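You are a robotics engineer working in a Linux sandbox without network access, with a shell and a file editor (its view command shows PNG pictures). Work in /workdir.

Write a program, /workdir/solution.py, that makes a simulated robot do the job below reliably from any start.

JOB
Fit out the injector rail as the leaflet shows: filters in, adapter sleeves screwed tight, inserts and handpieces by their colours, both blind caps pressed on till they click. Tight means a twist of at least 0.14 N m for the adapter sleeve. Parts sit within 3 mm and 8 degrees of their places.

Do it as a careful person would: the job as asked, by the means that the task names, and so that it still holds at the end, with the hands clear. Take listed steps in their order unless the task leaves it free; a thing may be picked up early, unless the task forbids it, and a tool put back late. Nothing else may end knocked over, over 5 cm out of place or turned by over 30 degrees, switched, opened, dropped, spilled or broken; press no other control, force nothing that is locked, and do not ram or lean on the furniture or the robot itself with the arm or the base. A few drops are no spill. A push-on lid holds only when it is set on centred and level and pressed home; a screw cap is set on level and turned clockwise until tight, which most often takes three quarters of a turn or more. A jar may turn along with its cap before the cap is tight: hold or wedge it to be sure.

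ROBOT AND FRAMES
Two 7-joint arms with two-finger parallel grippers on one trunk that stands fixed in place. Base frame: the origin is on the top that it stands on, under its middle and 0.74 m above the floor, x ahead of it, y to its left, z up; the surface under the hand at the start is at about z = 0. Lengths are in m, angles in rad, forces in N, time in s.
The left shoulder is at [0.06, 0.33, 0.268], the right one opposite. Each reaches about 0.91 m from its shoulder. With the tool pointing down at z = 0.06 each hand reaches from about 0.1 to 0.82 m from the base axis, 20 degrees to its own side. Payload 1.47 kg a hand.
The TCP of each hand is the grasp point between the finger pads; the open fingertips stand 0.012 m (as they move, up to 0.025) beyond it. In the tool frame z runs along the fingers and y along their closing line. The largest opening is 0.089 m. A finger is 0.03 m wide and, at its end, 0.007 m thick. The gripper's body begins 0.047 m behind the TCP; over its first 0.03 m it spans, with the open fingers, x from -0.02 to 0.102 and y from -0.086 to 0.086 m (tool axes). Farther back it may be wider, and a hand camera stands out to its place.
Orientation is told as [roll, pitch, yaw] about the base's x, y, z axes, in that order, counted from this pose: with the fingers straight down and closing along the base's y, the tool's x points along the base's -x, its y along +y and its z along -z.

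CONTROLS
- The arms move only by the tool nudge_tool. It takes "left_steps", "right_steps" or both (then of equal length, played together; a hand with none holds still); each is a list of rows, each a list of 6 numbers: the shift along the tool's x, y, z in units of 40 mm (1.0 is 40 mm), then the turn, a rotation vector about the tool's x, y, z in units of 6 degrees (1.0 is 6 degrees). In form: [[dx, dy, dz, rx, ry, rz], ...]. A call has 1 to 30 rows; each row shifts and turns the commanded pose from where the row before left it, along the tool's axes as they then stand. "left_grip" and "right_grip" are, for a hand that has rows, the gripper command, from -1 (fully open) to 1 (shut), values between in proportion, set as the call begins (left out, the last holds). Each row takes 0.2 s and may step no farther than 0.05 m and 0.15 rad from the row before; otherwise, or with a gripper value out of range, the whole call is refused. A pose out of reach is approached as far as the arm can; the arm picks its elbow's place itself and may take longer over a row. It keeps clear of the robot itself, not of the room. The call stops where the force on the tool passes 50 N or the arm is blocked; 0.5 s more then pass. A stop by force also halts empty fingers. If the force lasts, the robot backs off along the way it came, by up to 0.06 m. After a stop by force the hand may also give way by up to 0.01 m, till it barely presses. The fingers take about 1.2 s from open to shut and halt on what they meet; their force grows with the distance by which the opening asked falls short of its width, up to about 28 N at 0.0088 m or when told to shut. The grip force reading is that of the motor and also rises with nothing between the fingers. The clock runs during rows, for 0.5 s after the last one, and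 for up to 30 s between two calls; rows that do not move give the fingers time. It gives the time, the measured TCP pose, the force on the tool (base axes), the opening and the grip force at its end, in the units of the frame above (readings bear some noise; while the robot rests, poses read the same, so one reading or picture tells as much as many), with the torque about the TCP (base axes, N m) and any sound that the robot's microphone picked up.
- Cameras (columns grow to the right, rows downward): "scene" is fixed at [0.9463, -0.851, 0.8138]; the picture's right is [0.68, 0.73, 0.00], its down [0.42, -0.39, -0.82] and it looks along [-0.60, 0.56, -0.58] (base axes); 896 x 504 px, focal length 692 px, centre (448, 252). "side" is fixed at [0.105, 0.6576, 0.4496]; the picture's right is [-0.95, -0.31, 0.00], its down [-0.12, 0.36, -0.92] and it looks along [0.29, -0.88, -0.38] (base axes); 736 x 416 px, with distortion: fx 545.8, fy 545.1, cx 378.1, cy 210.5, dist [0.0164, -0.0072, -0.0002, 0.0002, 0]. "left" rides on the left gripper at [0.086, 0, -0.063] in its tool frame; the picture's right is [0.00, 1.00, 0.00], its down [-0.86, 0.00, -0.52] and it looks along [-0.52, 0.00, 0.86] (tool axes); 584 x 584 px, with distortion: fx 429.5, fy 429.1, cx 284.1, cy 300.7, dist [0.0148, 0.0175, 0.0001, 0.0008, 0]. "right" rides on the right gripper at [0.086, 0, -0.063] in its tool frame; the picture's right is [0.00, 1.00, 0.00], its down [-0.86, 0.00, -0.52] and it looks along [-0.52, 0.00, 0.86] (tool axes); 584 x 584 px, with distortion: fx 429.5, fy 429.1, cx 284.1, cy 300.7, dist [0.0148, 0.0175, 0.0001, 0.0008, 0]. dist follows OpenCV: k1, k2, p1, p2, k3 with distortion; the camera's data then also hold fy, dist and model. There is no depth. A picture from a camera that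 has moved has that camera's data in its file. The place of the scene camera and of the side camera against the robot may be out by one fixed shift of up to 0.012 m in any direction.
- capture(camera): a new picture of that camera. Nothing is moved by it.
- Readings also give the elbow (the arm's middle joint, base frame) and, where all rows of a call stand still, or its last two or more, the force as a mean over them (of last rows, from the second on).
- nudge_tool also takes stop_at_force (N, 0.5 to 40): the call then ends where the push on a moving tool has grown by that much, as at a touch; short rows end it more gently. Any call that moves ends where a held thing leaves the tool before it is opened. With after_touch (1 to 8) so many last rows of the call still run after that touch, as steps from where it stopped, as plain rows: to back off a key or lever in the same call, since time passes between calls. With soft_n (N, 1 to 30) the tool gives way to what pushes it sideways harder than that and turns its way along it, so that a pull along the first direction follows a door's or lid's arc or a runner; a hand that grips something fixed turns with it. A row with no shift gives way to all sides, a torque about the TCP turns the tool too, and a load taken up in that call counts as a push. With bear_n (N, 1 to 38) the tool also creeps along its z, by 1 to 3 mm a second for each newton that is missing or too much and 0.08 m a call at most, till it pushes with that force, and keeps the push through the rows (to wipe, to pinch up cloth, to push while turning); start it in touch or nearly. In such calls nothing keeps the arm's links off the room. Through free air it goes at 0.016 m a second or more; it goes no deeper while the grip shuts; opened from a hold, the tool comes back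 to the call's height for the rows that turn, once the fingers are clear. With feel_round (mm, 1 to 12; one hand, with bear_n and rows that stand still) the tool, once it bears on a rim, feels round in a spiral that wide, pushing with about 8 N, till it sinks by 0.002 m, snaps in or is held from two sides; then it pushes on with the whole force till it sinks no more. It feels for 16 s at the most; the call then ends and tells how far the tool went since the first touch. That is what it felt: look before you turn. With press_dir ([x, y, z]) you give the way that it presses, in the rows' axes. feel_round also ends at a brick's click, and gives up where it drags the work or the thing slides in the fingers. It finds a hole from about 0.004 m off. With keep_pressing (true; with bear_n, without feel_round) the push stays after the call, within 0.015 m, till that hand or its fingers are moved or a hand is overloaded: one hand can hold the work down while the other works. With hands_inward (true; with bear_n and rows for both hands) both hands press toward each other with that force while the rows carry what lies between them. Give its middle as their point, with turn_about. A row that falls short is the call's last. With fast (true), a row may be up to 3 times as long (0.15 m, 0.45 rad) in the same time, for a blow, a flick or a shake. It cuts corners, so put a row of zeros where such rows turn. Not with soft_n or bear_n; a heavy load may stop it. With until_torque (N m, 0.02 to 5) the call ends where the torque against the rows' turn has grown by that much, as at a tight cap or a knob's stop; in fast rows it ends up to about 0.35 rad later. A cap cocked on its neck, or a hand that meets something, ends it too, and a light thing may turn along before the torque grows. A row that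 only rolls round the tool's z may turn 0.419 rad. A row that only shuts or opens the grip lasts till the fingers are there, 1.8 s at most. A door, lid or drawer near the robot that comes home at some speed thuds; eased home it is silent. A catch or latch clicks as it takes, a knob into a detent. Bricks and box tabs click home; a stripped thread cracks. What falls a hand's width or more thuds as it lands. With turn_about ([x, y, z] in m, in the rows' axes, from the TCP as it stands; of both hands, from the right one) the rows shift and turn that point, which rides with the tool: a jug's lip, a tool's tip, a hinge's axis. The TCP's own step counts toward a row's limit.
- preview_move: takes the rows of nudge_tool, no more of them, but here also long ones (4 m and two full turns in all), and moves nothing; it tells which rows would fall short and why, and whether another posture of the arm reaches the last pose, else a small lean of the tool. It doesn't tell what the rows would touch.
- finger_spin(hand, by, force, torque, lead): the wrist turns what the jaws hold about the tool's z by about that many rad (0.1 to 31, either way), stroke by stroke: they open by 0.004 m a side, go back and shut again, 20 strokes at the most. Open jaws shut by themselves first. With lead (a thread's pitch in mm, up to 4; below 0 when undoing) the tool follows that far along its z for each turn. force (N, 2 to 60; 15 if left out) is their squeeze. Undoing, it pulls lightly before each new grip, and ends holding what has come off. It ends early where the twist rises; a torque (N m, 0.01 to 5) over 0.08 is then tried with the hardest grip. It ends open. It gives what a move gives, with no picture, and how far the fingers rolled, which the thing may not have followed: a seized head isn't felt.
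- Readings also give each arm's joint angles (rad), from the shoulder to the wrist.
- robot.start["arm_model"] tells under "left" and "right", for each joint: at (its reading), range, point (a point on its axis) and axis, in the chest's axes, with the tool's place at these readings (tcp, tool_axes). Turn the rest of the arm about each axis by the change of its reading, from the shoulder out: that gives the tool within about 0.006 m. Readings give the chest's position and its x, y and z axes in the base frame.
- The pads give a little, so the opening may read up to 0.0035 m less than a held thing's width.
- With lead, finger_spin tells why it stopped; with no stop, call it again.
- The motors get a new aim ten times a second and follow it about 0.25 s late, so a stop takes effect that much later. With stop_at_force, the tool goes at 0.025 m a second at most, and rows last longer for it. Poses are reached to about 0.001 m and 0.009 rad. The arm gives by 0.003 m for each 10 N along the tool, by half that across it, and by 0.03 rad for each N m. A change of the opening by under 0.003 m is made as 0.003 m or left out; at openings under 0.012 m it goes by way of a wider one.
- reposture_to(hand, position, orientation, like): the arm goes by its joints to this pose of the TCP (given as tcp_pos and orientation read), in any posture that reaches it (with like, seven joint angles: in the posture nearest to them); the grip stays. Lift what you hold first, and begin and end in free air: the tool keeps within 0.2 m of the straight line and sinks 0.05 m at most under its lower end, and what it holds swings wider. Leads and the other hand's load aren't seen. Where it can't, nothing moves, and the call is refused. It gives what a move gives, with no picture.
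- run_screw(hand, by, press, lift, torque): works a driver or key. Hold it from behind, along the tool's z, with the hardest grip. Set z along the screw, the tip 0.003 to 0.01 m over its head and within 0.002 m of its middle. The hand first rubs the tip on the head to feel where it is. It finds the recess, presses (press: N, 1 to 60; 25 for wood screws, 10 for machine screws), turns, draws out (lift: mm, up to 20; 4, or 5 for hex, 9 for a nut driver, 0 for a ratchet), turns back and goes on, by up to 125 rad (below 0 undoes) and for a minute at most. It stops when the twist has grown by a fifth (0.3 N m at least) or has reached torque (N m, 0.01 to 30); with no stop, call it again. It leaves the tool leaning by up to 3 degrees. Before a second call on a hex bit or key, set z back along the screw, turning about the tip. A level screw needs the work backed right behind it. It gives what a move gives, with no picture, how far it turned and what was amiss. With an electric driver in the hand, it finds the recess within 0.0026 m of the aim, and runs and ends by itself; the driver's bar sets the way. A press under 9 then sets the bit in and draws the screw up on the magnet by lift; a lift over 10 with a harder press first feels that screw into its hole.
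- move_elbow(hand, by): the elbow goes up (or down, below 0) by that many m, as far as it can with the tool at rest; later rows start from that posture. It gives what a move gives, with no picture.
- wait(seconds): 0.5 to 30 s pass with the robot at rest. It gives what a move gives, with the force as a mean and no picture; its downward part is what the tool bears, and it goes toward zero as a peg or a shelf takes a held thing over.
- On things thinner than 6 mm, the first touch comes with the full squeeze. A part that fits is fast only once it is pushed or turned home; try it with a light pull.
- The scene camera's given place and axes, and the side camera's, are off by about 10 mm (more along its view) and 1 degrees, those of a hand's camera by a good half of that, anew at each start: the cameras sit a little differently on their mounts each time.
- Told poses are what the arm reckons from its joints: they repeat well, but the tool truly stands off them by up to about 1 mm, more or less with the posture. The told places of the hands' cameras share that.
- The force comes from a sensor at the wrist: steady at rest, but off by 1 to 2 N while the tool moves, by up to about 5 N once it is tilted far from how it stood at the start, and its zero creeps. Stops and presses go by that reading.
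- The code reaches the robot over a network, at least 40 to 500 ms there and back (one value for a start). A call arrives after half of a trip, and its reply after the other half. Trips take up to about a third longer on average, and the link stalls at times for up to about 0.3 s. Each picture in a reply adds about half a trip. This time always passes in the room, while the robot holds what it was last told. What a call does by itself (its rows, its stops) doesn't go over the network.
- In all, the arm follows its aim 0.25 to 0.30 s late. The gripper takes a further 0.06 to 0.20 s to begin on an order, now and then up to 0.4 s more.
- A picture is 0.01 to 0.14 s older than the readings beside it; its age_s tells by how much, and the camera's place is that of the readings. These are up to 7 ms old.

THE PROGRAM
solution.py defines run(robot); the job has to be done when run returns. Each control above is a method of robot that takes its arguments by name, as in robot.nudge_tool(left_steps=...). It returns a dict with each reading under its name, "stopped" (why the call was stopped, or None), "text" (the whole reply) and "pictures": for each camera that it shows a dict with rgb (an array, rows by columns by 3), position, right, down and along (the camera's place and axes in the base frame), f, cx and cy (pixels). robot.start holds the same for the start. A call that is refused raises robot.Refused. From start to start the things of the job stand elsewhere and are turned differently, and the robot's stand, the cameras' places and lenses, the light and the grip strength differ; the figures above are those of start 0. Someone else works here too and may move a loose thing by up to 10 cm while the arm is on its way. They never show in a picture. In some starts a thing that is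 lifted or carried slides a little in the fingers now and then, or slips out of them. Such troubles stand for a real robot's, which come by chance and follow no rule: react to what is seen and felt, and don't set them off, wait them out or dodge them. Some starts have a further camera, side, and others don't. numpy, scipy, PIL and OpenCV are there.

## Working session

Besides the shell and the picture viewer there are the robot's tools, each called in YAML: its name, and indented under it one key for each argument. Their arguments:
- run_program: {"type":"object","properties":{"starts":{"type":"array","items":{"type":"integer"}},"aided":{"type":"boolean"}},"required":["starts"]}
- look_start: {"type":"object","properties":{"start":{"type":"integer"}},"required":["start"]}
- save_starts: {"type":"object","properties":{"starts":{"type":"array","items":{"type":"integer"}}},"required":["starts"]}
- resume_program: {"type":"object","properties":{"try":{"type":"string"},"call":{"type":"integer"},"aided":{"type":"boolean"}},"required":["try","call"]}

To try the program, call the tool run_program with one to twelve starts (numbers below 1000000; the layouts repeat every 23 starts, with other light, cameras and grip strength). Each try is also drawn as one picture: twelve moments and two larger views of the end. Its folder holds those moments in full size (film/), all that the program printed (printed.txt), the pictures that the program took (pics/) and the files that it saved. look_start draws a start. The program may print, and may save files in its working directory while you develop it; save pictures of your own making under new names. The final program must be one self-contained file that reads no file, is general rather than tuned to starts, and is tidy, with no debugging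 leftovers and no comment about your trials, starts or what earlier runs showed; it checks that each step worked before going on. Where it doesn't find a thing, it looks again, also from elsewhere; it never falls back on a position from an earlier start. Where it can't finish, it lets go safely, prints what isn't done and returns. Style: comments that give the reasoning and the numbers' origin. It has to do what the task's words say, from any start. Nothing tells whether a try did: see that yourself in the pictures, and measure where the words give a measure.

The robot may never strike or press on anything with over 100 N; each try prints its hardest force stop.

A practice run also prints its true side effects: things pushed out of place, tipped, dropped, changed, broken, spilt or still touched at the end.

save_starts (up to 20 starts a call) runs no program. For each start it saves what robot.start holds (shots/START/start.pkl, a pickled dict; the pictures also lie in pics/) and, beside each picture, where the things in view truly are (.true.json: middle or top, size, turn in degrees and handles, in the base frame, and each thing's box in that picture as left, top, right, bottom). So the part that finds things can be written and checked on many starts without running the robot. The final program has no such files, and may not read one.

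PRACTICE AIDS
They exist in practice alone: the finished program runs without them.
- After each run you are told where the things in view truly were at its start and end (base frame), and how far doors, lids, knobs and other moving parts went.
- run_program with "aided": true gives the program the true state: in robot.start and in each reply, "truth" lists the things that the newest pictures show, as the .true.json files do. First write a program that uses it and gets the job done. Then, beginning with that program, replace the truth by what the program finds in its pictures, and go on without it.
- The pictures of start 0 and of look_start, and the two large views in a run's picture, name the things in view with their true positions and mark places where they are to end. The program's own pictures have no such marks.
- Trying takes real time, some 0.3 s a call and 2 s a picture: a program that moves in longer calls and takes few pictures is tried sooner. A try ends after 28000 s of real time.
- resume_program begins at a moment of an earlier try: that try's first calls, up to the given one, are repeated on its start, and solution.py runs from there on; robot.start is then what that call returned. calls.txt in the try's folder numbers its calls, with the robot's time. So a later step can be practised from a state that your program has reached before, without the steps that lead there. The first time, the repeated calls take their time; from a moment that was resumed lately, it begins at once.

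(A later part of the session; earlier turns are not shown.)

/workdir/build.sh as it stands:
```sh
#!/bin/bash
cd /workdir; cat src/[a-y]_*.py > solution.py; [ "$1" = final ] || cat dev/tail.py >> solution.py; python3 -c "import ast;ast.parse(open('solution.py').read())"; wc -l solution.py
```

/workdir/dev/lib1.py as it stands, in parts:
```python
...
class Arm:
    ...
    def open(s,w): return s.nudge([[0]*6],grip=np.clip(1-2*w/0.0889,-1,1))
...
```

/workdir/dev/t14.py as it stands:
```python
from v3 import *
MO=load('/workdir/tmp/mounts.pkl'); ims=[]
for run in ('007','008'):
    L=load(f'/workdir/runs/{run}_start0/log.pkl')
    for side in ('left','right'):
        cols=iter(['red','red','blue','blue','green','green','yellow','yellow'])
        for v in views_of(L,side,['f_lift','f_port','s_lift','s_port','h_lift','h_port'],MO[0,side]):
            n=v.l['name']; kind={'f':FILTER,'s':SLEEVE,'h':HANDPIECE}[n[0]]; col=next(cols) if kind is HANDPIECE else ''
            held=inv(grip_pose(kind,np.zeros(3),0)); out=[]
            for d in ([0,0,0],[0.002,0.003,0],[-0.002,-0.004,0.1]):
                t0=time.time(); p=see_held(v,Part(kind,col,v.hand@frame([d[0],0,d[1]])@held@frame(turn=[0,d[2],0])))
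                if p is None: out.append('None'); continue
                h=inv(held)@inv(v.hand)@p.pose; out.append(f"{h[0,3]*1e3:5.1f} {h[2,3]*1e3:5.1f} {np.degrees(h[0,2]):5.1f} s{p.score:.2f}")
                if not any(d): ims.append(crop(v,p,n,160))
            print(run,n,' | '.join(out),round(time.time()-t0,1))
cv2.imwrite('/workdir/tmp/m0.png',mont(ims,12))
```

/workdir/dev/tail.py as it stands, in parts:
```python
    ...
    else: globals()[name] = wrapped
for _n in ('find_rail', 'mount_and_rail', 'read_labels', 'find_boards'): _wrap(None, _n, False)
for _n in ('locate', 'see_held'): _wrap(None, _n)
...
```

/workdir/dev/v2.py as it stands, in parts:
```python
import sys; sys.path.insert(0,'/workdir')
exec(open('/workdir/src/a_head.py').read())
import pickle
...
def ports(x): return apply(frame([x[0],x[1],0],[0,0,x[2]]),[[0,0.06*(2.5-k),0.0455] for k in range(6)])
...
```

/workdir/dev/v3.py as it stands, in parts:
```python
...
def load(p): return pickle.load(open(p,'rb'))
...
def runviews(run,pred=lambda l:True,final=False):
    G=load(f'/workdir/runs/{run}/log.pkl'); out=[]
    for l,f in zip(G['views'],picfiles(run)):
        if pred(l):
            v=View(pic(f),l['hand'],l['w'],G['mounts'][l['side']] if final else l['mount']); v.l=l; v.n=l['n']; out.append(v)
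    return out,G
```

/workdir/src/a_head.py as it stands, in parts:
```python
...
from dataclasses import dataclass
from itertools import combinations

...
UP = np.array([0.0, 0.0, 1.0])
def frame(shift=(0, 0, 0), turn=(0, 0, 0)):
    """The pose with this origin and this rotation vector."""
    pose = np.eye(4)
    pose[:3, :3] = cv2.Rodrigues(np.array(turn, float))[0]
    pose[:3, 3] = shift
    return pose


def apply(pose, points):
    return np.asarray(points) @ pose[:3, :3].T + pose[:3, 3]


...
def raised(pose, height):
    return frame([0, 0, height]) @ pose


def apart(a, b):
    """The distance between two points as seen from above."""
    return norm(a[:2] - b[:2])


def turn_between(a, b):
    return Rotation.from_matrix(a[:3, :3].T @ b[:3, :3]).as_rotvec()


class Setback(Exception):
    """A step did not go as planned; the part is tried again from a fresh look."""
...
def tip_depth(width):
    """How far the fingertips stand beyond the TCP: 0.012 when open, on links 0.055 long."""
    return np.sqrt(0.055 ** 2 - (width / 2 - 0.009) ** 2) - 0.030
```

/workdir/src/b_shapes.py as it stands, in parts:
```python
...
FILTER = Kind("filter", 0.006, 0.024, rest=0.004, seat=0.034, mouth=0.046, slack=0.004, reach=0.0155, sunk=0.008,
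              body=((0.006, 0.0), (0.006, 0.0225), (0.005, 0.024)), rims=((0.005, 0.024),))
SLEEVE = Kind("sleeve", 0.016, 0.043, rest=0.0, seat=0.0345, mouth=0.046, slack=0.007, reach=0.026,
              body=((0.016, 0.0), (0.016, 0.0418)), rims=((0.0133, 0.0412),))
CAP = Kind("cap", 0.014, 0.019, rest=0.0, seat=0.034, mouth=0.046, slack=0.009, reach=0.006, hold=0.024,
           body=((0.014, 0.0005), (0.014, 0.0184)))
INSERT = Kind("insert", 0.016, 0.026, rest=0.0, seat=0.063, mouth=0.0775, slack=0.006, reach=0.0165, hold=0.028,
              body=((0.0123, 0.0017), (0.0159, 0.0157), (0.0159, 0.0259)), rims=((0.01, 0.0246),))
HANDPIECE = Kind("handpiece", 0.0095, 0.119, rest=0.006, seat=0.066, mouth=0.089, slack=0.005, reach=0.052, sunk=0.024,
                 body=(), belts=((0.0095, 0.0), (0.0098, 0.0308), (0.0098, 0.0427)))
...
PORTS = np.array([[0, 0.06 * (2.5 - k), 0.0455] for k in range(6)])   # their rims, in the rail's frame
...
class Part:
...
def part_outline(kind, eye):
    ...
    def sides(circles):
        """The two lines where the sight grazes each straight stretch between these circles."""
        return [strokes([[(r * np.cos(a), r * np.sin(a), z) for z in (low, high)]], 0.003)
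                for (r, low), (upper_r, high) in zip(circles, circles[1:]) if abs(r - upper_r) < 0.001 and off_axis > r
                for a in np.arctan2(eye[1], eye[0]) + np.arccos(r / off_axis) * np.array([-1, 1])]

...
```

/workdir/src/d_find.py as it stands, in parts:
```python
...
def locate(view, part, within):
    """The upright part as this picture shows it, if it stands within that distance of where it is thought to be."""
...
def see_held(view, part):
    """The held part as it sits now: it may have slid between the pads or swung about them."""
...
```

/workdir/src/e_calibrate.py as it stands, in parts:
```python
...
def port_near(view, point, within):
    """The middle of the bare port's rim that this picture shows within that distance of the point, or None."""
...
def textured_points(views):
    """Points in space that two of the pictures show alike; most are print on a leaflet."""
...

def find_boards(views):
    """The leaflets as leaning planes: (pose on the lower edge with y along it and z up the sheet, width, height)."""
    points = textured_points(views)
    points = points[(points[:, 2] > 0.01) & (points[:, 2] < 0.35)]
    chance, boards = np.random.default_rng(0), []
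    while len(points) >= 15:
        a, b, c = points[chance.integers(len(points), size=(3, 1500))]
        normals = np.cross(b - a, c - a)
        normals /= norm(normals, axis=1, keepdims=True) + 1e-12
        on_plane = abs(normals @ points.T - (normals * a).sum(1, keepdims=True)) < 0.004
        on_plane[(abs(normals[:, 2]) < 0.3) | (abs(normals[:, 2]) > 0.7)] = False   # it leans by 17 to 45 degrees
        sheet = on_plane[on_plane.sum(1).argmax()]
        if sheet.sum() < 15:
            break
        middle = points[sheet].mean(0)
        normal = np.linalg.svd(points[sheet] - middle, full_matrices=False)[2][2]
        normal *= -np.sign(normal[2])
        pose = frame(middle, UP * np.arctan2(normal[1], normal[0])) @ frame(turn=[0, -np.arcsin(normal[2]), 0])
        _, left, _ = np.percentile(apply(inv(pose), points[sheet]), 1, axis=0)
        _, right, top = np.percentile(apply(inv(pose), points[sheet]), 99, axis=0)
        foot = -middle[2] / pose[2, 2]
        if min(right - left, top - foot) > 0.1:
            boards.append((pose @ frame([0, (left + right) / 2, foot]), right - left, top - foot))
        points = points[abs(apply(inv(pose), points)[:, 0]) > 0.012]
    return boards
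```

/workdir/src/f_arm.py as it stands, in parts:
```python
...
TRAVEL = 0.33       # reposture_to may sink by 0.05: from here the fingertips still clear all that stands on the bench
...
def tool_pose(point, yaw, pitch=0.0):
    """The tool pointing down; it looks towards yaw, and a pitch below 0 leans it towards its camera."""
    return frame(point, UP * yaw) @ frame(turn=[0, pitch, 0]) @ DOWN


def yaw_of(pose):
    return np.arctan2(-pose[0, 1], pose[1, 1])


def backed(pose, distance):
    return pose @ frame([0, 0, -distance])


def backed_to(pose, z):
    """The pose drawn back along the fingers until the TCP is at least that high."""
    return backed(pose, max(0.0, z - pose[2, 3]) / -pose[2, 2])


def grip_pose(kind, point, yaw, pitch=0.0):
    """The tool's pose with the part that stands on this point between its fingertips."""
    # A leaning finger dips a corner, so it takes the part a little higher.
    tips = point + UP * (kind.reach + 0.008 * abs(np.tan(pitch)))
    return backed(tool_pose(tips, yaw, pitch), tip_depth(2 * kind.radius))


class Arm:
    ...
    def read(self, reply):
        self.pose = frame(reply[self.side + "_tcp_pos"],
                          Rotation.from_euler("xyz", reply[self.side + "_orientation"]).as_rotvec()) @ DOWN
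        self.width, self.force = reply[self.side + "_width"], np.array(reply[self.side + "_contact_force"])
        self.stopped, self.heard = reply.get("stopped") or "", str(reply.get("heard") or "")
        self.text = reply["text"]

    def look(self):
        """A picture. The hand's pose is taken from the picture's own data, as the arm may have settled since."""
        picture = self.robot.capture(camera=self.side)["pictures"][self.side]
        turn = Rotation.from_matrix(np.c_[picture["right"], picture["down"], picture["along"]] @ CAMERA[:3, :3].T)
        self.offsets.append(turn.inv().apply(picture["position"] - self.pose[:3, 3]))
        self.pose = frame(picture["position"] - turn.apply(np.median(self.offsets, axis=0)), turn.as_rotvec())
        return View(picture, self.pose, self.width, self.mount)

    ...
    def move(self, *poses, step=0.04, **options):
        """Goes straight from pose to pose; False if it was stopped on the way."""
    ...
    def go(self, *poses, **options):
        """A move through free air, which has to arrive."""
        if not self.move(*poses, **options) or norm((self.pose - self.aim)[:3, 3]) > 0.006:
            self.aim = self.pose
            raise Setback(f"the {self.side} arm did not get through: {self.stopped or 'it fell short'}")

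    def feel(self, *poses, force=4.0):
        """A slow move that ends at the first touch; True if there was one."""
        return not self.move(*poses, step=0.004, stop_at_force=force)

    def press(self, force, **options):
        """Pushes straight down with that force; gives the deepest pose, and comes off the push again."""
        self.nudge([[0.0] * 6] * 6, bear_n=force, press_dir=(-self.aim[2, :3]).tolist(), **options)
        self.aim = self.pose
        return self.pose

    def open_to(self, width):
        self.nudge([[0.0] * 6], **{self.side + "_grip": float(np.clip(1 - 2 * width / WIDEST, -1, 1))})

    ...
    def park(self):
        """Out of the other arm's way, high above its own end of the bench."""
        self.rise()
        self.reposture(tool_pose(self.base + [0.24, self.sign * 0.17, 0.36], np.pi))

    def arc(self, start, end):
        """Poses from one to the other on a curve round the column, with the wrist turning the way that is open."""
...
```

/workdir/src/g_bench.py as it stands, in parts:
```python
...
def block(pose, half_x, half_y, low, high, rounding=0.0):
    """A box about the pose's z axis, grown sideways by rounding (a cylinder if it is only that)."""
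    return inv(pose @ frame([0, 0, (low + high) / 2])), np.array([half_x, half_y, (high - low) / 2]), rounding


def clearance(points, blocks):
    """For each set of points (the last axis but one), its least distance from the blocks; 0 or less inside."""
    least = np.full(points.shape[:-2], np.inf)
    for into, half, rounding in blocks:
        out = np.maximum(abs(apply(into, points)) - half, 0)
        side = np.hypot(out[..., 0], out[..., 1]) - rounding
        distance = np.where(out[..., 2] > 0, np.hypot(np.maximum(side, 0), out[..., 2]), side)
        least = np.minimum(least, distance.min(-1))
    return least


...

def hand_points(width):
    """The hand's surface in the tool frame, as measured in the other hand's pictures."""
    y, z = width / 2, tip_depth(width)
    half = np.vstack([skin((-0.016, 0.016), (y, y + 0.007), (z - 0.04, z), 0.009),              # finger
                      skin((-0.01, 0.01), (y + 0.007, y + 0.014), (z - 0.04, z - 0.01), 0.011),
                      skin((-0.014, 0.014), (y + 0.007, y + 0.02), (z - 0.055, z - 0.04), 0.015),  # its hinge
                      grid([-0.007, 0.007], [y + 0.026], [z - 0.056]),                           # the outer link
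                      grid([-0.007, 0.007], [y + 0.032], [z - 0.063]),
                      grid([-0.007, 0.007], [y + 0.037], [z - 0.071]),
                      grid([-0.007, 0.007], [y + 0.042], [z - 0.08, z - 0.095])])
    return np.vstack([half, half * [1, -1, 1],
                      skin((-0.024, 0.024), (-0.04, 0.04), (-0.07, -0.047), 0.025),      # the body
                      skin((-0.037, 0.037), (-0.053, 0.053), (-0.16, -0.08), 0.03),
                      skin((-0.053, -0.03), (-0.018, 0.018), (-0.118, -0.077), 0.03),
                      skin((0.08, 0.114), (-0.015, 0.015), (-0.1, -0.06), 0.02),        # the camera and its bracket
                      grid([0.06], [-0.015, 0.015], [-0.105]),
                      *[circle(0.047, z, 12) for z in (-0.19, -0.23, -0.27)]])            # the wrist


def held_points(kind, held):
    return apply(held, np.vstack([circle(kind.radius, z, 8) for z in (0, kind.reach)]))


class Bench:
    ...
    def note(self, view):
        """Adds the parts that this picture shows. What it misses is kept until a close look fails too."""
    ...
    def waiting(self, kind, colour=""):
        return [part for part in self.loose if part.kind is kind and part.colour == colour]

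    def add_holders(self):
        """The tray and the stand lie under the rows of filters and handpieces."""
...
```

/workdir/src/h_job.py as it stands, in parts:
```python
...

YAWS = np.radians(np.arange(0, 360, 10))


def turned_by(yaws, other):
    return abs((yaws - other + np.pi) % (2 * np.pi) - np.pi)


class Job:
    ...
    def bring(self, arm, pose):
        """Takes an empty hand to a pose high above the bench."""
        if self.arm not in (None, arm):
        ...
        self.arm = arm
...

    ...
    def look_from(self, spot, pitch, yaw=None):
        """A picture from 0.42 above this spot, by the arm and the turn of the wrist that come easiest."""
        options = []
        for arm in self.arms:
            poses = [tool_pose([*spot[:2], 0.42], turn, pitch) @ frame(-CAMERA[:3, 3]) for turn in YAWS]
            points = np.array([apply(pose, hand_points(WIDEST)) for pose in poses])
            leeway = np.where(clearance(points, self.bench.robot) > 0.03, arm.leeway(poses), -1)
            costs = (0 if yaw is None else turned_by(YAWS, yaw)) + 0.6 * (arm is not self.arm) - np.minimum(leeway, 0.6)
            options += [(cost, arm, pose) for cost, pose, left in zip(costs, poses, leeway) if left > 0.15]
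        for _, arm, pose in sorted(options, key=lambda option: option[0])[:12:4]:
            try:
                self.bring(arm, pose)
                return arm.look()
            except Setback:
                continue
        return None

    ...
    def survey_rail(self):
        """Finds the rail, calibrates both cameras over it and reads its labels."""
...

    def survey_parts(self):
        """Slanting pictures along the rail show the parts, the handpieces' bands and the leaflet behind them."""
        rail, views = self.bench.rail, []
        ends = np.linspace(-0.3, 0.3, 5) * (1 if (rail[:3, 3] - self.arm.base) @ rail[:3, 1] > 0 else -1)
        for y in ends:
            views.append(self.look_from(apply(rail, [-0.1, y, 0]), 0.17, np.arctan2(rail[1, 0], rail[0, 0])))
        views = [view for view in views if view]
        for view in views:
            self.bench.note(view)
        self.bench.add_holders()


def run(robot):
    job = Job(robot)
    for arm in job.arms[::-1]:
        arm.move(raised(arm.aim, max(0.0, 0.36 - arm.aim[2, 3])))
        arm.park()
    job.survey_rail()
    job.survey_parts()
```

View /workdir/tmp/m0.png

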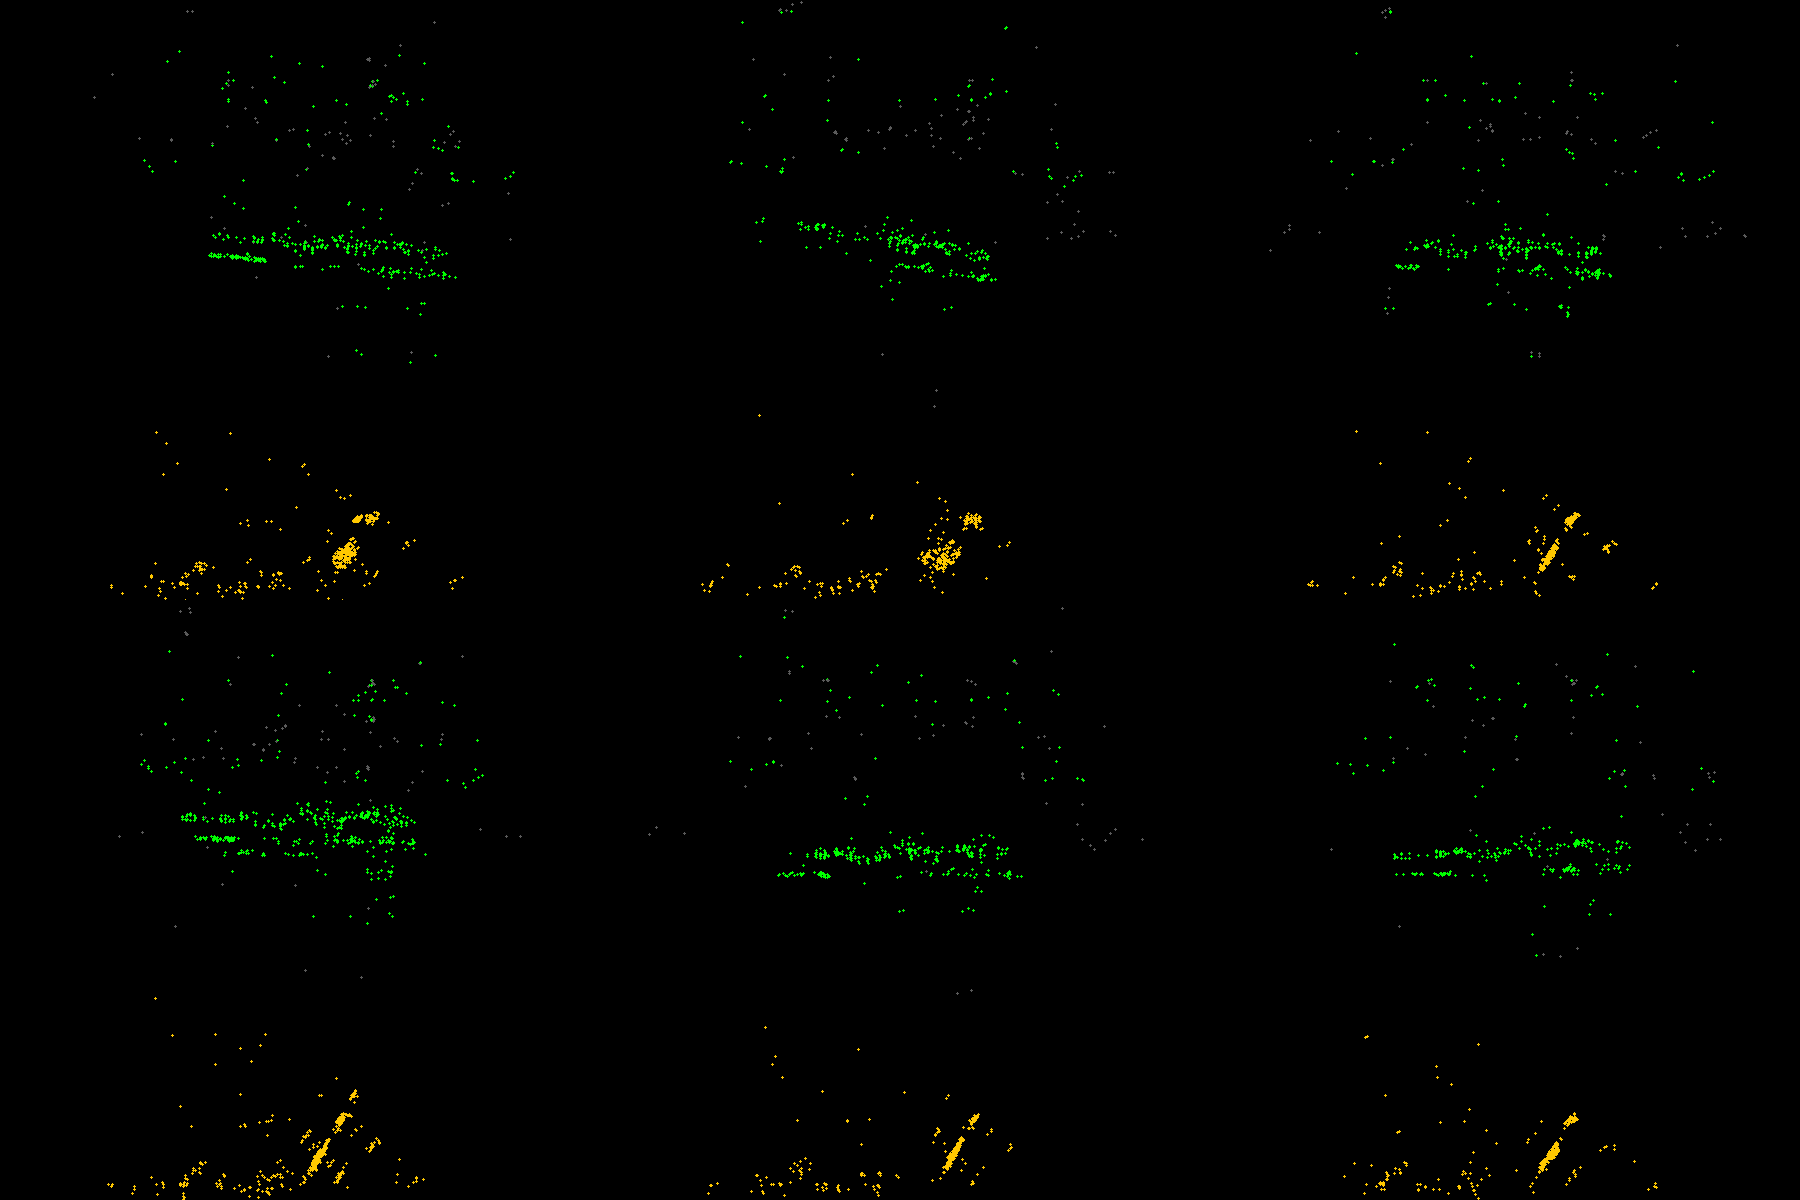

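```bash
cd /workdir; python3 - <<'E'
p='src/e_calibrate.py'; s=open(p).read()
a=s.index("def find_boards")
s=s[:a]+'''def find_leaflet(views):
    """The leaning leaflet: its pose (on its lower edge, y along it, z up the sheet) and half width; or None."""
    points = textured_points(views)
    points = points[(points[:, 2] > 0.01) & (points[:, 2] < 0.35)]
    if len(points) < 30:
        return None
    a, b, c = points[np.random.default_rng(0).integers(len(points), size=(3, 2000))]
    normals = np.cross(b - a, c - a)
    normals /= norm(normals, axis=1, keepdims=True) + 1e-12
    on_plane = abs(normals @ points.T - (normals * a).sum(1, keepdims=True)) < 0.004
    on_plane[(abs(normals[:, 2]) < 0.3) | (abs(normals[:, 2]) > 0.7)] = False   # it leans by 17 to 45 degrees
    sheet = points[on_plane[on_plane.sum(1).argmax()]]
    if len(sheet) < 30:
        return None
    middle = sheet.mean(0)
    normal = np.linalg.svd(sheet - middle, full_matrices=False)[2][2]
    normal *= -np.sign(normal[2])
    pose = frame(middle, UP * np.arctan2(normal[1], normal[0])) @ frame(turn=[0, -np.arcsin(normal[2]), 0])
    ends = np.percentile(apply(inv(pose), sheet)[:, 1], [1, 99])
    # Up to 0.045 of blank margin lies beyond the print.
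    return pose @ frame([0, ends.mean(), -middle[2] / pose[2, 2]]), np.ptp(ends) / 2 + 0.045
'''
open(p,'w').write(s)
p='src/b_shapes.py'; s=open(p).read()
s=s.replace("body=((0.006, 0.0), (0.006, 0.0225), (0.005, 0.024))","body=((0.005, 0.0), (0.006, 0.0015), (0.006, 0.0225), (0.005, 0.024))")
s=s.replace("abs(r - upper_r) < 0.001 and","abs(r - upper_r) < 0.0005 and")
open(p,'w').write(s)

p='src/h_job.py'; s=open(p).read()
s=s[:s.index("    def survey_parts")]
s=s.replace('''YAWS = np.radians(np.arange(0, 360, 10))
''','''YAWS = np.radians(np.arange(0, 360, 10))
PITCHES = np.radians([0, -10, 10, -18, 18, -26, -34, -42])   # the hand leans only where it can't get there upright
HOVER = 0.055   # from this high over its seat, a held part no longer hides the seat from the camera
''')
s=s.replace("if left > 0.15]","if left > 0.1]")
s+='''    def survey_parts(self):
        """Slanting pictures along the rail show the parts, the handpieces' bands and the leaflet behind them."""
        bench, rail = self.bench, self.bench.rail
        stations = np.linspace(-0.3, 0.3, 5) * np.sign((rail[:3, 3] - self.arm.base) @ rail[:3, 1])
        views = [self.look_from(apply(rail, [-0.1, y, 0]), 0.17, yaw_of(rail)) for y in stations]
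        views = [view for view in views if view]
        leaflet = find_leaflet(views)
        if leaflet:
            bench.boards = [block(leaflet[0] @ frame([0.047, 0, 0]), 0.05, leaflet[1], -0.01, 0.31)]
        for view in views:
            bench.note(view)
        bench.add_holders()

    def find(self, kind, colour):
        """A waiting part of this sort. If none is known, it looks from more places, and from other sides."""
        spots = [apply(self.bench.rail, [x, y, 0]) for x in (-0.08, 0.14, -0.3) for y in (-0.26, 0.26, 0, -0.48, 0.48)]
        for spot in spots:
            if self.bench.waiting(kind, colour):
                break
            view = self.look_from(spot, 0.3, yaw_of(self.bench.rail))
            if view:
                self.bench.note(view)
        return self.bench.waiting(kind, colour)

    # ---- Planning ----

    def costs(self, arm, poses, width, ways, but=()):
        """How awkward each of these tool poses is, and inf where it won't do.

        ways(pose) gives the poses on the way to it, the highest last. Less than 12 mm between the hand and
        anything else costs, and so does a joint within 0.4 rad of its stop.
        """
        paths = np.array([[pose, *ways(pose)] for pose in poses])
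        leeway = np.minimum(arm.leeway(paths[:, 0]), arm.leeway(paths[:, -1]))
        costs, able = np.full(len(poses), np.inf), leeway > 0.02
        if able.any():
            points = np.array([np.vstack([apply(pose, hand_points(width)) for pose in path]) for path in paths[able]])
            room = clearance(points, self.bench.blocks(paths[0, 0, :3, 3], but))
            cost = np.maximum(0.012 - room, 0) / 0.004 + np.maximum(0.4 - leeway[able], 0)
            costs[able] = np.where((room > 0.0005) & (points[..., 2].min(1) > 0.001), cost, np.inf)
        return costs

    def taking_costs(self, arm, part, grips):
        def ways(grip):
            lifted = raised(grip, part.kind.sunk + 0.005)
            return [backed(lifted, back) for back in (0.0, 0.04, 0.09, 0.15)] + [backed_to(grip, TRAVEL)]

        costs = self.costs(arm, grips, part.kind.opening, ways, [part])
        if part.kind is HANDPIECE:
            # Its head has to point roughly along the pads, or it meets the finger links.
            askew = np.arcsin(abs(np.array(grips)[:, :3, 1] @ part.pose[:3, 0]))
            costs = np.where(askew < np.radians(42), costs + askew, np.inf)
        return costs

    def plan(self, parts, port, failed):
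        """The best way to bring one of these parts to the port: (arm, part, grip pose, yaw at the port)."""
        kind, best = parts[0].kind, (np.inf, None)
        for pitch in PITCHES:
            if best[0] < 4 * abs(pitch) + 0.3:
                break
            for arm in self.arms:
                seat = np.r_[self.ports[arm][port, :2], kind.seat]
                giving = self.costs(arm, [grip_pose(kind, seat, yaw, pitch) for yaw in YAWS], kind.opening,
                                    lambda pose: [raised(pose, 0.04), raised(pose, kind.mouth - kind.seat + HOVER)],
                                    self.on_port(port))
                for part in parts if np.isfinite(giving).any() else []:
                    grips = [grip_pose(kind, part.pos, yaw, pitch) for yaw in YAWS]
                    taking = self.taking_costs(arm, part, grips)
                    for other, grip in failed:
                        if other is arm and apart(grip[:3, 3], part.pos) < 0.03:
                            taking += [3 * np.exp(-(norm(turn_between(grip, new)) / 0.5) ** 2) for new in grips]
                    turn = turned_by(YAWS[:, None], YAWS)
                    # A handpiece keeps its heading, as on the leaflet; the other parts are round.
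                    total = taking[:, None] + giving + np.where(turn > 0.01, np.inf if kind is HANDPIECE else 0.1 * turn, 0)
                    i, j = np.unravel_index(total.argmin(), total.shape)
                    cost = total[i, j] + 4 * abs(pitch) + 0.25 * (arm is not self.arm)
                    if cost < best[0]:
                        best = cost, (arm, part, grips[i], YAWS[j])
        return best[1]

    def on_port(self, port):
        return [part for part in self.bench.fitted if apart(part.pos, apply(self.bench.rail, PORTS[port])) < 0.01]

    # ---- One part from the bench to the rail ----

    def pick(self, arm, part, grip):
        """Takes the part and lifts it free; gives its pose in the tool frame."""
        kind, bench = part.kind, self.bench
        self.bring(arm, backed_to(grip, TRAVEL))
        bench.note(arm.look())
        part = min(bench.waiting(kind, part.colour) + [part], key=lambda now: apart(now.pos, part.pos) + (now is part))
        if not np.isfinite(self.taking_costs(arm, part, [grip])[0]):
            raise Setback("something has been moved into the way")
        arm.open_to(kind.opening)
        above = kind.height - kind.reach + 0.025
        arm.go(backed(grip, above / -grip[2, 2]))
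        seen = locate(arm.look(), part, 0.008)
        bench.loose = [other for other in bench.loose if other is not part] + [seen] * (seen is not None)
        if seen is None:
            raise Setback("it is not where it was")
        grip = frame(seen.pos - apply(grip, [0, 0, tip_depth(2 * kind.radius)])) @ grip
        grip[2, 3] += kind.reach + 0.008 * abs(np.tan(np.arccos(-grip[2, 2])))
        if arm.feel(backed(grip, above - 0.015), grip) and norm((arm.pose - grip)[:3, 3]) > 0.002:
            raise Setback("the fingers met something on the way down")
        held = inv(arm.pose) @ seen.pose
        held[1, 3] = 0    # the pads centre it
        arm.open_to(kind.hold)
        if not self.holding(arm, kind):
            raise Setback("the fingers did not close on it")
        bench.loose.remove(seen)
        arm.go(raised(grip, kind.sunk + 0.005), step=0.015)
        return held

    @staticmethod
    def holding(arm, kind):
        """The pads give by up to 3.5 mm, and the handpieces taper at the grip."""
        return kind.hold > 0 or -0.005 < arm.width - 2 * kind.radius < 0.002

    def carry(self, arm, kind, held, goal):
        """Round the column to the goal, as low as is safe, so that a part that slips has little way to fall."""
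        body, blocks = np.vstack([hand_points(2 * kind.radius), held_points(kind, held)]), self.bench.blocks()
        ways = []
        for z in np.arange(goal[2, 3], TRAVEL + 0.04, 0.03):
            start = backed_to(arm.aim, z)
            way = [start] + arm.arc(start, raised(goal, start[2, 3] - goal[2, 3]))
            if arm.leeway(way).min() > 0:
                ways.append((clearance(np.vstack([apply(pose, body) for pose in way[1:]]), blocks), way))
                if ways[-1][0] > 0.02:
                    break
        if not ways:
            raise Setback("there is no way to carry it over")
        arm.go(*max(ways, key=lambda way: way[0])[1], goal)

    def seat_seen(self, arm, view, kind, port):
        """Corrects this arm's idea of the port by what lies right under the held part."""
        expected = self.ports[arm][port]
        below = self.on_port(port)
        if not below:
            middle = port_near(view, expected, 0.003)
        else:
            top = below[-1]
            seen = locate(view, Part(top.kind, top.colour, frame([*expected[:2], top.kind.seat])), 0.003)
            # A filter has play in its port and shows its middle poorly.
            middle = seen.pos if seen and top.kind is not FILTER and apart(seen.pos, expected) < 0.003 else None
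        if middle is not None:
            self.ports[arm][port, :2] = middle[:2]
        return np.r_[self.ports[arm][port, :2], kind.seat]

    def set_in(self, arm, part, held, port):
        """Lowers the held part until it rests in or on its seat."""
        kind = part.kind
        for attempt in range(4):
            view = arm.look()
            if not self.holding(arm, kind):
                raise Setback("it has slipped out of the fingers")
            see_held(view, Part(kind, part.colour, view.hand @ held))
            seat = self.seat_seen(arm, view, kind, port)
            upright = arm.aim @ held
            lean = np.cross(upright[:3, 2], UP)
            upright = frame(turn=lean) @ upright
            upright[:3, 3] = seat
            goal = upright @ inv(held)
            arm.go(raised(goal, kind.mouth - kind.seat + 0.012), step=0.015)
            arm.feel(raised(goal, -0.004))
            gap = (arm.pose @ held)[2, 3] - kind.seat
            if gap > kind.slack and attempt > 0:
                arm.press(8, feel_round=4)
                gap = (arm.pose @ held)[2, 3] - kind.seat
            if gap < kind.slack:
                return gap
            arm.move(raised(goal, kind.mouth - kind.seat + HOVER))
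        raise Setback("it does not go in")

    def let_go(self, arm, kind):
        """Opens the hand and goes straight up until the fingertips are 0.04 over the part."""
        arm.open_to(kind.opening)
        arm.move(raised(arm.aim, kind.height - kind.reach + 0.04), step=0.02)
        arm.aim = arm.pose

    def screw(self, arm):
        for _ in range(3):
            arm.press(6)
            arm.read(self.robot.finger_spin(hand=arm.side, by=30.0, force=15, torque=0.22, lead=1.5))
            arm.aim = arm.pose
            if "torque asked" in arm.text:
                return
        raise Setback("it does not tighten")

    def press_home(self, arm, kind, port, force):
        """Presses on the part's top with the shut fingertips; gives how far the top then stands above its place."""
        top = np.r_[self.ports[arm][port, :2], kind.seat + kind.height]
        pose = backed(tool_pose(top, yaw_of(arm.aim)), tip_depth(0))
        arm.open_to(0)
        arm.go(raised(pose, 0.02), step=0.015)
        arm.feel(raised(pose, -0.004))
        arm.press(force)
        heard = arm.heard
        arm.move(raised(pose, 0.015), step=0.015)
        arm.feel(raised(pose, -0.004))
        gap = arm.pose[2, 3] - pose[2, 3]
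        arm.move(raised(pose, 0.05))
        arm.open_to(kind.opening)
        return gap, heard

    def check(self, arm, part, port):
        return locate(arm.look(), Part(part.kind, part.colour, frame([*self.ports[arm][port, :2], part.kind.seat])), 0.004)

    def fit(self, kind, colour, port):
        """Brings one part to the port and makes it fast; whether that was done."""
        failed = []
        for _ in range(6):
            parts = self.find(kind, colour)
            plan = parts and self.plan(parts, port, failed)
            if not plan:
                return False
            arm, part, grip, yaw = plan
            try:
                held = self.pick(arm, part, grip)
                hover = np.r_[self.ports[arm][port, :2], kind.mouth + HOVER]
                goal = frame(turn=UP * (yaw - yaw_of(grip))) @ grip
                goal[:3, 3] += hover - (goal @ held)[:3, 3]
                self.carry(arm, kind, held, goal)
                self.set_in(arm, part, held, port)
                if kind is SLEEVE:
                    self.screw(arm)
                elif kind in (FILTER, HANDPIECE):
                    arm.press(5 if kind is FILTER else 12)
                self.let_go(arm, kind)
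                if kind in (CAP, INSERT):
                    self.press_home(arm, kind, port, 38 if kind is CAP else 15)
                self.check(arm, part, port)
                self.bench.fitted.append(Part(kind, colour, self.bench.rail @ frame([0, PORTS[port, 1], kind.seat])))
                return True
            except Setback as setback:
                print(f"{part}: {setback}")
                failed.append((arm, grip))
                arm.open_to(kind.opening)
        return False

    def work(self):
        for arm in self.arms[::-1]:
            arm.move(raised(arm.aim, max(0.0, 0.36 - arm.aim[2, 3])))
            arm.park()
        self.survey_rail()
        self.survey_parts()
        middle = list(enumerate(self.colours, start=1))
        steps = [(FILTER, "", port) for port, _ in middle] + [(SLEEVE, "", port) for port, _ in middle]
        steps += [(CAP, "", 0), (CAP, "", 5)]
        steps += [(kind, colour, port) for kind in (INSERT, HANDPIECE) for port, colour in middle]
        for step in steps:
            if not self.fit(*step):
                print("not done:", step[1], step[0].name, step[2])
        self.arm.park()


def run(robot):
    Job(robot).work()
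'''
open(p,'w').write(s)
p='dev/tail.py'; s=open(p).read()
s=s.replace("'find_boards'","'find_leaflet'")
open(p,'w').write(s)
p='src/g_bench.py'; s=open(p).read()
s=s.replace("def hand_points(width):","@lru_cache\ndef hand_points(width):")
open(p,'w').write(s)
p='src/a_head.py'; s=open(p).read()
s=s.replace("from itertools","from functools import lru_cache\nfrom itertools")
open(p,'w').write(s)
E
cd dev; python3 t14.py 2>/dev/null | head -8; cat > t17.py <<'E'
from v3 import *
class R: pass
for s in (0,5,8,13,17,22):
    r=R(); r.start=load(f'/workdir/shots/{s}/start.pkl'); J=Job(r); B=J.bench
    V,G=runviews(f'010_start{s}',lambda l:'survey_parts' in l['who']); B.rail=G['rail']; J.ports={a:apply(B.rail,PORTS) for a in J.arms}
    leaflet=find_leaflet(V); B.boards = [block(leaflet[0] @ frame([0.047, 0, 0]), 0.05, leaflet[1], -0.01, 0.31)]
    for v in V: B.note(v)
    B.add_holders(); print(s,len(B.loose),sorted(f'{p}{p.score:.1f}' for p in B.loose if p.score<0.65))
    middle=list(enumerate(['red','blue','green','yellow'],1))
    steps = [(FILTER, "", port) for port, _ in middle] + [(SLEEVE, "", port) for port, _ in middle]+[(CAP, "", 0), (CAP, "", 5)]+[(kind, colour, port) for kind in (INSERT, HANDPIECE) for port, colour in middle]
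    out=[]
    for kind,col,port in steps:
        parts=B.waiting(kind,col); t0=time.time(); plan=parts and J.plan(parts,port,[])
        if not plan: out.append(f'{col}{kind.name} NONE({len(parts)})'); continue
        arm,part,grip,yaw=plan; J.arm=arm; c=J.taking_costs(arm,part,[grip])[0]
        out.append(f"{col[:1]}{kind.name[0].upper()} {arm.side[0]} y{np.degrees(yaw_of(grip)):.0f}/{np.degrees(yaw):.0f} p{np.degrees(np.arcsin(grip[2,0])):.0f} c{c:.1f} {time.time()-t0:.1f}s")
        B.loose.remove(part); B.fitted.append(Part(kind,col,B.rail@frame([0,PORTS[port,1],kind.seat])))
    print('   ',' | '.join(out))
E
python3 t17.py
```

```text
007 f_lift  -0.1  -1.0   0.1 s0.78 |  -1.0   0.5  -2.7 s0.62 |   1.9  -3.9   4.1 s0.70 0.1
007 f_port  -0.1  -1.2   0.0 s0.70 |  -1.0   0.2  -2.2 s0.65 |   1.9  -4.0   3.8 s0.71 0.1
007 f_lift  -0.2  -1.4  -0.0 s0.70 |  -1.1  -0.0  -2.3 s0.64 |   1.8  -4.4   4.1 s0.77 0.1
007 f_port  -0.4  -1.3   0.7 s0.79 |  -1.3  -0.0  -1.3 s0.61 |   1.5  -4.3   5.4 s0.65 0.1
007 f_lift  -0.0  -1.1  -0.1 s0.75 |  -2.7   0.1   3.5 s0.55 |   2.1  -4.1   3.6 s0.72 0.1
007 f_port  -0.1  -1.1   0.0 s0.71 |  -2.6   0.0   3.3 s0.51 |   1.9  -4.2   4.6 s0.68 0.1
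007 f_lift   0.2  -2.5   0.6 s0.73 |  -1.0  -0.4  -2.9 s0.61 |   2.1  -4.8   2.6 s0.72 0.1
007 f_port  -0.1  -2.5   1.5 s0.79 |  -1.2  -0.4  -2.1 s0.64 |   1.7  -4.7   3.6 s0.71 0.1
0 18 ['sleeve0.6']
    F l y-140/220 p0 c1.1 5.0s | F l y60/60 p0 c1.1 4.0s | F l y180/180 p0 c1.1 2.7s | F l y180/180 p0 c1.1 1.8s | S l y40/40 p0 c0.0 0.8s | S l y50/50 p0 c0.0 0.6s | S l y50/50 p0 c0.2 0.5s | S l y90/90 p0 c0.5 0.3s | C l y90/90 p0 c0.0 0.5s | C l y-0/40 p0 c0.0 0.2s | rI r y170/170 p-26 c0.9 1.1s | bI r y120/140 p-18 c0.3 0.9s | gI r y180/230 p-10 c0.3 0.6s | yI r y70/70 p0 c0.2 0.3s | rH r y180/180 p-26 c0.5 1.5s | bH r y150/150 p-10 c0.5 0.7s | gH r y170/170 p-10 c0.2 0.5s | yH r y170/170 p-10 c0.2 0.5s
5 19 ['sleeve0.5', 'sleeve0.5']
    F l y90/90 p0 c1.1 5.2s | F l y110/110 p0 c1.1 3.8s | F l y70/70 p0 c1.1 2.8s | F l y50/50 p0 c1.1 1.7s | S l y10/10 p0 c0.0 0.9s | S l y-120/240 p0 c0.0 0.7s | S l y130/130 p0 c0.1 0.6s | S l y-130/230 p0 c0.1 0.4s | C l y90/90 p0 c0.0 0.5s | C l y30/40 p0 c0.3 1.0s | rI l y60/60 p18 c0.0 0.9s | bI l y80/80 p10 c0.3 0.6s | gI r y130/130 p0 c0.2 0.2s | yI r y150/150 p-26 c0.3 1.1s | rH r y-140/220 p0 c2.4 1.5s | bH r y150/150 p-10 c0.5 0.7s | gH r y140/140 p0 c0.7 0.7s | yH r y170/170 p-10 c0.2 0.5s
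8 18 ['sleeve0.5', 'sleeve0.6']
    F r y-80/280 p0 c1.1 5.0s | F r y-10/350 p0 c1.1 3.9s | F r y-140/220 p0 c1.1 2.9s | F l y120/120 p0 c1.1 1.8s | S l y10/10 p0 c0.0 0.8s | S l y-120/240 p0 c0.2 0.6s | S l y-120/240 p0 c0.3 0.5s | S l y-130/230 p0 c0.3 0.3s | C l y170/140 p0 c0.0 0.6s | C l y90/90 p0 c0.2 0.3s | rI r y170/170 p-18 c0.3 1.0s | bI r y-130/230 p-10 c0.3 0.7s | gI r y30/260 p-10 c0.2 0.8s | yI r y140/140 p-10 c0.3 0.6s | rH r y180/180 p-26 c0.4 1.4s | bH r y150/150 p-10 c0.5 0.7s | gH r y170/170 p-10 c0.2 0.5s | yH r y170/170 p-10 c0.2 0.5s
13 18 ['green handpiece0.6', 'sleeve0.6']
    F r y-70/290 p0 c1.1 5.5s | F r y-150/210 p0 c1.1 4.3s | F r y-10/350 p0 c1.1 2.9s | F l y110/110 p0 c1.1 1.7s | S l y10/10 p0 c0.0 0.8s | S l y50/50 p0 c0.1 0.6s | S l y70/70 p0 c0.1 0.5s | S l y60/60 p0 c0.2 0.3s | C l y90/90 p0 c0.0 0.6s | C l y90/90 p0 c0.1 0.4s | rI r y-50/310 p0 c1.3 0.8s | bI r y-170/240 p-18 c0.3 1.0s | gI r y160/140 p-18 c0.4 1.0s | yI r y150/150 p-26 c0.3 1.2s | rH r y140/140 p0 c2.4 1.6s | bH r y160/160 p-10 c0.5 0.7s | gH r y140/140 p0 c0.7 0.8s | yH r y170/170 p-10 c0.2 0.5s
17 18 ['sleeve0.5', 'sleeve0.5']
    F l y90/90 p0 c1.1 5.2s | F l y-140/220 p0 c1.1 4.0s | F l y150/150 p0 c1.1 2.7s | F l y110/110 p0 c1.1 1.8s | S l y170/170 p0 c0.1 0.8s | S l y130/130 p0 c0.2 0.6s | S l y120/120 p0 c0.2 0.4s | S r y-80/280 p0 c0.0 0.2s | C r y-90/270 p0 c0.0 0.5s | C r y180/230 p-10 c1.9 2.4s | rI l y60/60 p18 c0.0 1.0s | bI l y60/60 p18 c0.2 1.0s | gI r y30/80 p0 c0.2 0.3s | yI r y120/120 p-18 c0.3 0.9s | rH r y180/180 p-26 c0.5 1.5s | bH r y150/150 p-10 c0.5 0.7s | gH r y170/170 p-10 c0.2 0.5s | yH r y170/170 p-10 c0.2 0.5s
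22 18 ['red handpiece0.6', 'sleeve0.5']
    F l y-160/200 p0 c1.1 4.7s | F l y-170/190 p0 c1.1 3.3s | F l y170/170 p0 c1.1 2.3s | F l y160/160 p0 c1.1 1.7s | S l y-160/200 p0 c0.0 0.7s | S l y-170/190 p0 c0.0 0.5s | S l y-150/210 p0 c0.1 0.5s | S l y80/80 p0 c0.3 0.4s | C l y-150/210 p0 c0.0 0.5s | C l y130/180 p0 c3.0 2.7s | rI l y130/130 p0 c0.9 1.0s | bI r y-130/230 p-10 c0.2 0.9s | gI r y150/180 p0 c1.6 1.5s | yellowinsert NONE(0) | rH r y-80/280 p0 c2.7 2.0s | bH r y-30/330 p-26 c0.6 1.4s | gH r y-60/300 p10 c0.5 0.9s | yH l y160/160 p10 c0.4 0.8s
```

```bash
cd /workdir; python3 - <<'E'
p='src/g_bench.py'; s=open(p).read()
s=s.replace('''its least distance from the blocks; 0 or less inside."""''','''its least distance from the blocks; 0 or less inside.

    Heights are known better than places, so a gap above a block counts double.
    """''')
s=s.replace("np.hypot(np.maximum(side, 0), out[..., 2])","np.hypot(np.maximum(side, 0), 2 * out[..., 2])")
open(p,'w').write(s)
p='src/f_arm.py'; s=open(p).read()
s=s.replace('''    # A leaning finger dips a corner, so it takes the part a little higher.
    tips = point + UP * (kind.reach + 0.008 * abs(np.tan(pitch)))
''','''    # A leaning finger dips a corner, so it takes the short parts a little higher.
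    tips = point + UP * (kind.reach + 0.008 * abs(np.tan(pitch)) * (kind.height < 0.03))
''')
open(p,'w').write(s)
p='src/h_job.py'; s=open(p).read()
s=s.replace("np.radians(42), costs + askew,","np.radians(35), costs + 2 * askew,")
s=s.replace('''        grip = frame(seen.pos - apply(grip, [0, 0, tip_depth(2 * kind.radius)])) @ grip
        grip[2, 3] += kind.reach + 0.008 * abs(np.tan(np.arccos(-grip[2, 2])))
''','''        grip = grip_pose(kind, seen.pos, yaw_of(grip), np.arcsin(grip[2, 0]))
''')
open(p,'w').write(s)
E
./build.sh
```

```text
1282 solution.py
```

run_program:
  starts: [0,5]

```text
start 0: the program ran to its end; ended at 1024 s after 429 calls; force stops 0; side effects: none; picture: runs/011_start0/film.png
truly, at the start (base frame, m): ceramic filter middle [0.395, 0.201, 0.016], turned -90.0 degrees; red insert middle [0.183, -0.343, 0.013], turned -77.0 degrees; red-banded handpiece middle [0.382, -0.389, 0.063], turned -180.0 degrees; ceramic filter middle [0.395, 0.157, 0.016], turned -90.0 degrees; blue insert middle [0.192, -0.426, 0.013], turned -68.0 degrees; blue-banded handpiece middle [0.382, -0.493, 0.066], turned 180.0 degrees; ceramic filter middle [0.395, 0.113, 0.016], turned -90.0 degrees; green insert middle [0.194, -0.481, 0.013], turned -95.0 degrees; green-banded handpiece middle [0.385, -0.337, 0.066], turned -180.0 degrees; ceramic filter middle [0.395, 0.069, 0.016], turned -90.0 degrees; yellow insert middle [0.272, -0.473, 0.013], turned -80.0 degrees; yellow-banded handpiece middle [0.382, -0.441, 0.06], turned -180.0 degrees; adapter sleeve middle [0.259, 0.065, 0.022], turned -127.0 degrees; adapter sleeve middle [0.197, 0.113, 0.022], turned -116.0 degrees; adapter sleeve middle [0.184, 0.025, 0.022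], turned -63.0 degrees; adapter sleeve middle [0.338, 0.093, 0.022], turned -74.0 degrees
truly, at the end (base frame, m): ceramic filter middle [0.265, -0.05, 0.046], turned -90.0 degrees; red insert middle [0.265, -0.05, 0.076], turned -78.0 degrees; red-banded handpiece middle [0.261, -0.05, 0.122], turned 180.0 degrees; ceramic filter middle [0.266, -0.17, 0.046], turned -91.0 degrees; blue insert middle [0.265, -0.11, 0.076], turned -51.0 degrees; blue-banded handpiece middle [0.263, -0.11, 0.125], turned 180.0 degrees; ceramic filter middle [0.265, -0.111, 0.046], turned -90.0 degrees; green insert middle [0.266, -0.17, 0.071], turned -94.0 degrees; green-banded handpiece middle [0.266, -0.17, 0.12], turned 180.0 degrees; ceramic filter middle [0.395, 0.069, 0.016], turned -90.0 degrees; yellow insert middle [0.265, -0.23, 0.076], turned -79.0 degrees; yellow-banded handpiece middle [0.262, -0.23, 0.119], turned 180.0 degrees; adapter sleeve middle [0.265, -0.23, 0.056], turned -128.0 degrees; adapter sleeve middle [0.197, 0.113, 0.022], turned -116.0 degrees; adapter sleeve middle [0.265, -0.05, 0.056], turned -64.0 degrees; adapter sleeve middle [0.265, -0.11, 0.056], turned -72.0 degrees
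not done:  filter 4
sleeve: the fingers met something on the way down
sleeve: it is not where it was
sleeve: it is not where it was
sleeve: it is not where it was
sleeve: it is not where it was
sleeve: it is not where it was
not done:  sleeve 3

start 5: the program ran to its end; ended at 1109 s after 470 calls; force stops 0; side effects: none; picture: runs/011_start5/film.png
truly, at the start (base frame, m): ceramic filter middle [0.395, 0.201, 0.016], turned -90.0 degrees; red insert middle [0.195, -0.329, 0.013], turned -99.0 degrees; red-banded handpiece middle [0.382, -0.389, 0.063], turned -180.0 degrees; ceramic filter middle [0.395, 0.157, 0.016], turned -90.0 degrees; blue insert middle [0.258, -0.364, 0.013], turned -99.0 degrees; blue-banded handpiece middle [0.382, -0.493, 0.066], turned 180.0 degrees; ceramic filter middle [0.395, 0.113, 0.016], turned -90.0 degrees; green insert middle [0.302, -0.465, 0.013], turned -121.0 degrees; green-banded handpiece middle [0.385, -0.337, 0.066], turned -180.0 degrees; ceramic filter middle [0.395, 0.069, 0.016], turned -90.0 degrees; yellow insert middle [0.135, -0.402, 0.013], turned -129.0 degrees; yellow-banded handpiece middle [0.382, -0.441, 0.06], turned -180.0 degrees; adapter sleeve middle [0.239, 0.078, 0.022], turned -80.0 degrees; adapter sleeve middle [0.145, 0.05, 0.022], turned -106.0 degrees; adapter sleeve middle [0.324, 0.07, 0.022], turned -102.0 degrees; adapter sleeve middle [0.325, 0.141, 0.022], turned -102.0 degrees
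truly, at the end (base frame, m): ceramic filter middle [0.265, -0.231, 0.046], turned -90.0 degrees; red insert middle [0.265, -0.05, 0.076], turned -102.0 degrees; red-banded handpiece middle [0.262, -0.05, 0.122], turned 180.0 degrees; ceramic filter middle [0.265, -0.051, 0.046], turned -90.0 degrees; blue insert middle [0.265, -0.11, 0.076], turned -100.0 degrees; blue-banded handpiece middle [0.263, -0.109, 0.125], turned -180.0 degrees; ceramic filter middle [0.265, -0.17, 0.046], turned -90.0 degrees; green insert middle [0.266, -0.168, 0.071], turned -122.0 degrees; green-banded handpiece middle [0.266, -0.168, 0.12], turned 180.0 degrees; ceramic filter middle [0.265, -0.111, 0.046], turned -93.0 degrees; yellow insert middle [0.265, -0.23, 0.076], turned -131.0 degrees; yellow-banded handpiece middle [0.261, -0.23, 0.119], turned 180.0 degrees; adapter sleeve middle [0.265, -0.23, 0.056], turned -75.0 degrees; adapter sleeve middle [0.145, 0.05, 0.022], turned -106.0 degrees; adapter sleeve middle [0.265, -0.05, 0.056], turned -91.0 degrees; adapter sleeve middle [0.265, -0.11, 0.056], turned -100.0 degrees
sleeve: it is not where it was
sleeve: it is not where it was
sleeve: it is not where it was
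sleeve: it is not where it was
sleeve: it is not where it was
sleeve: it is not where it was
sleeve: it is not where it was
sleeve: it is not where it was
not done:  sleeve 3
```

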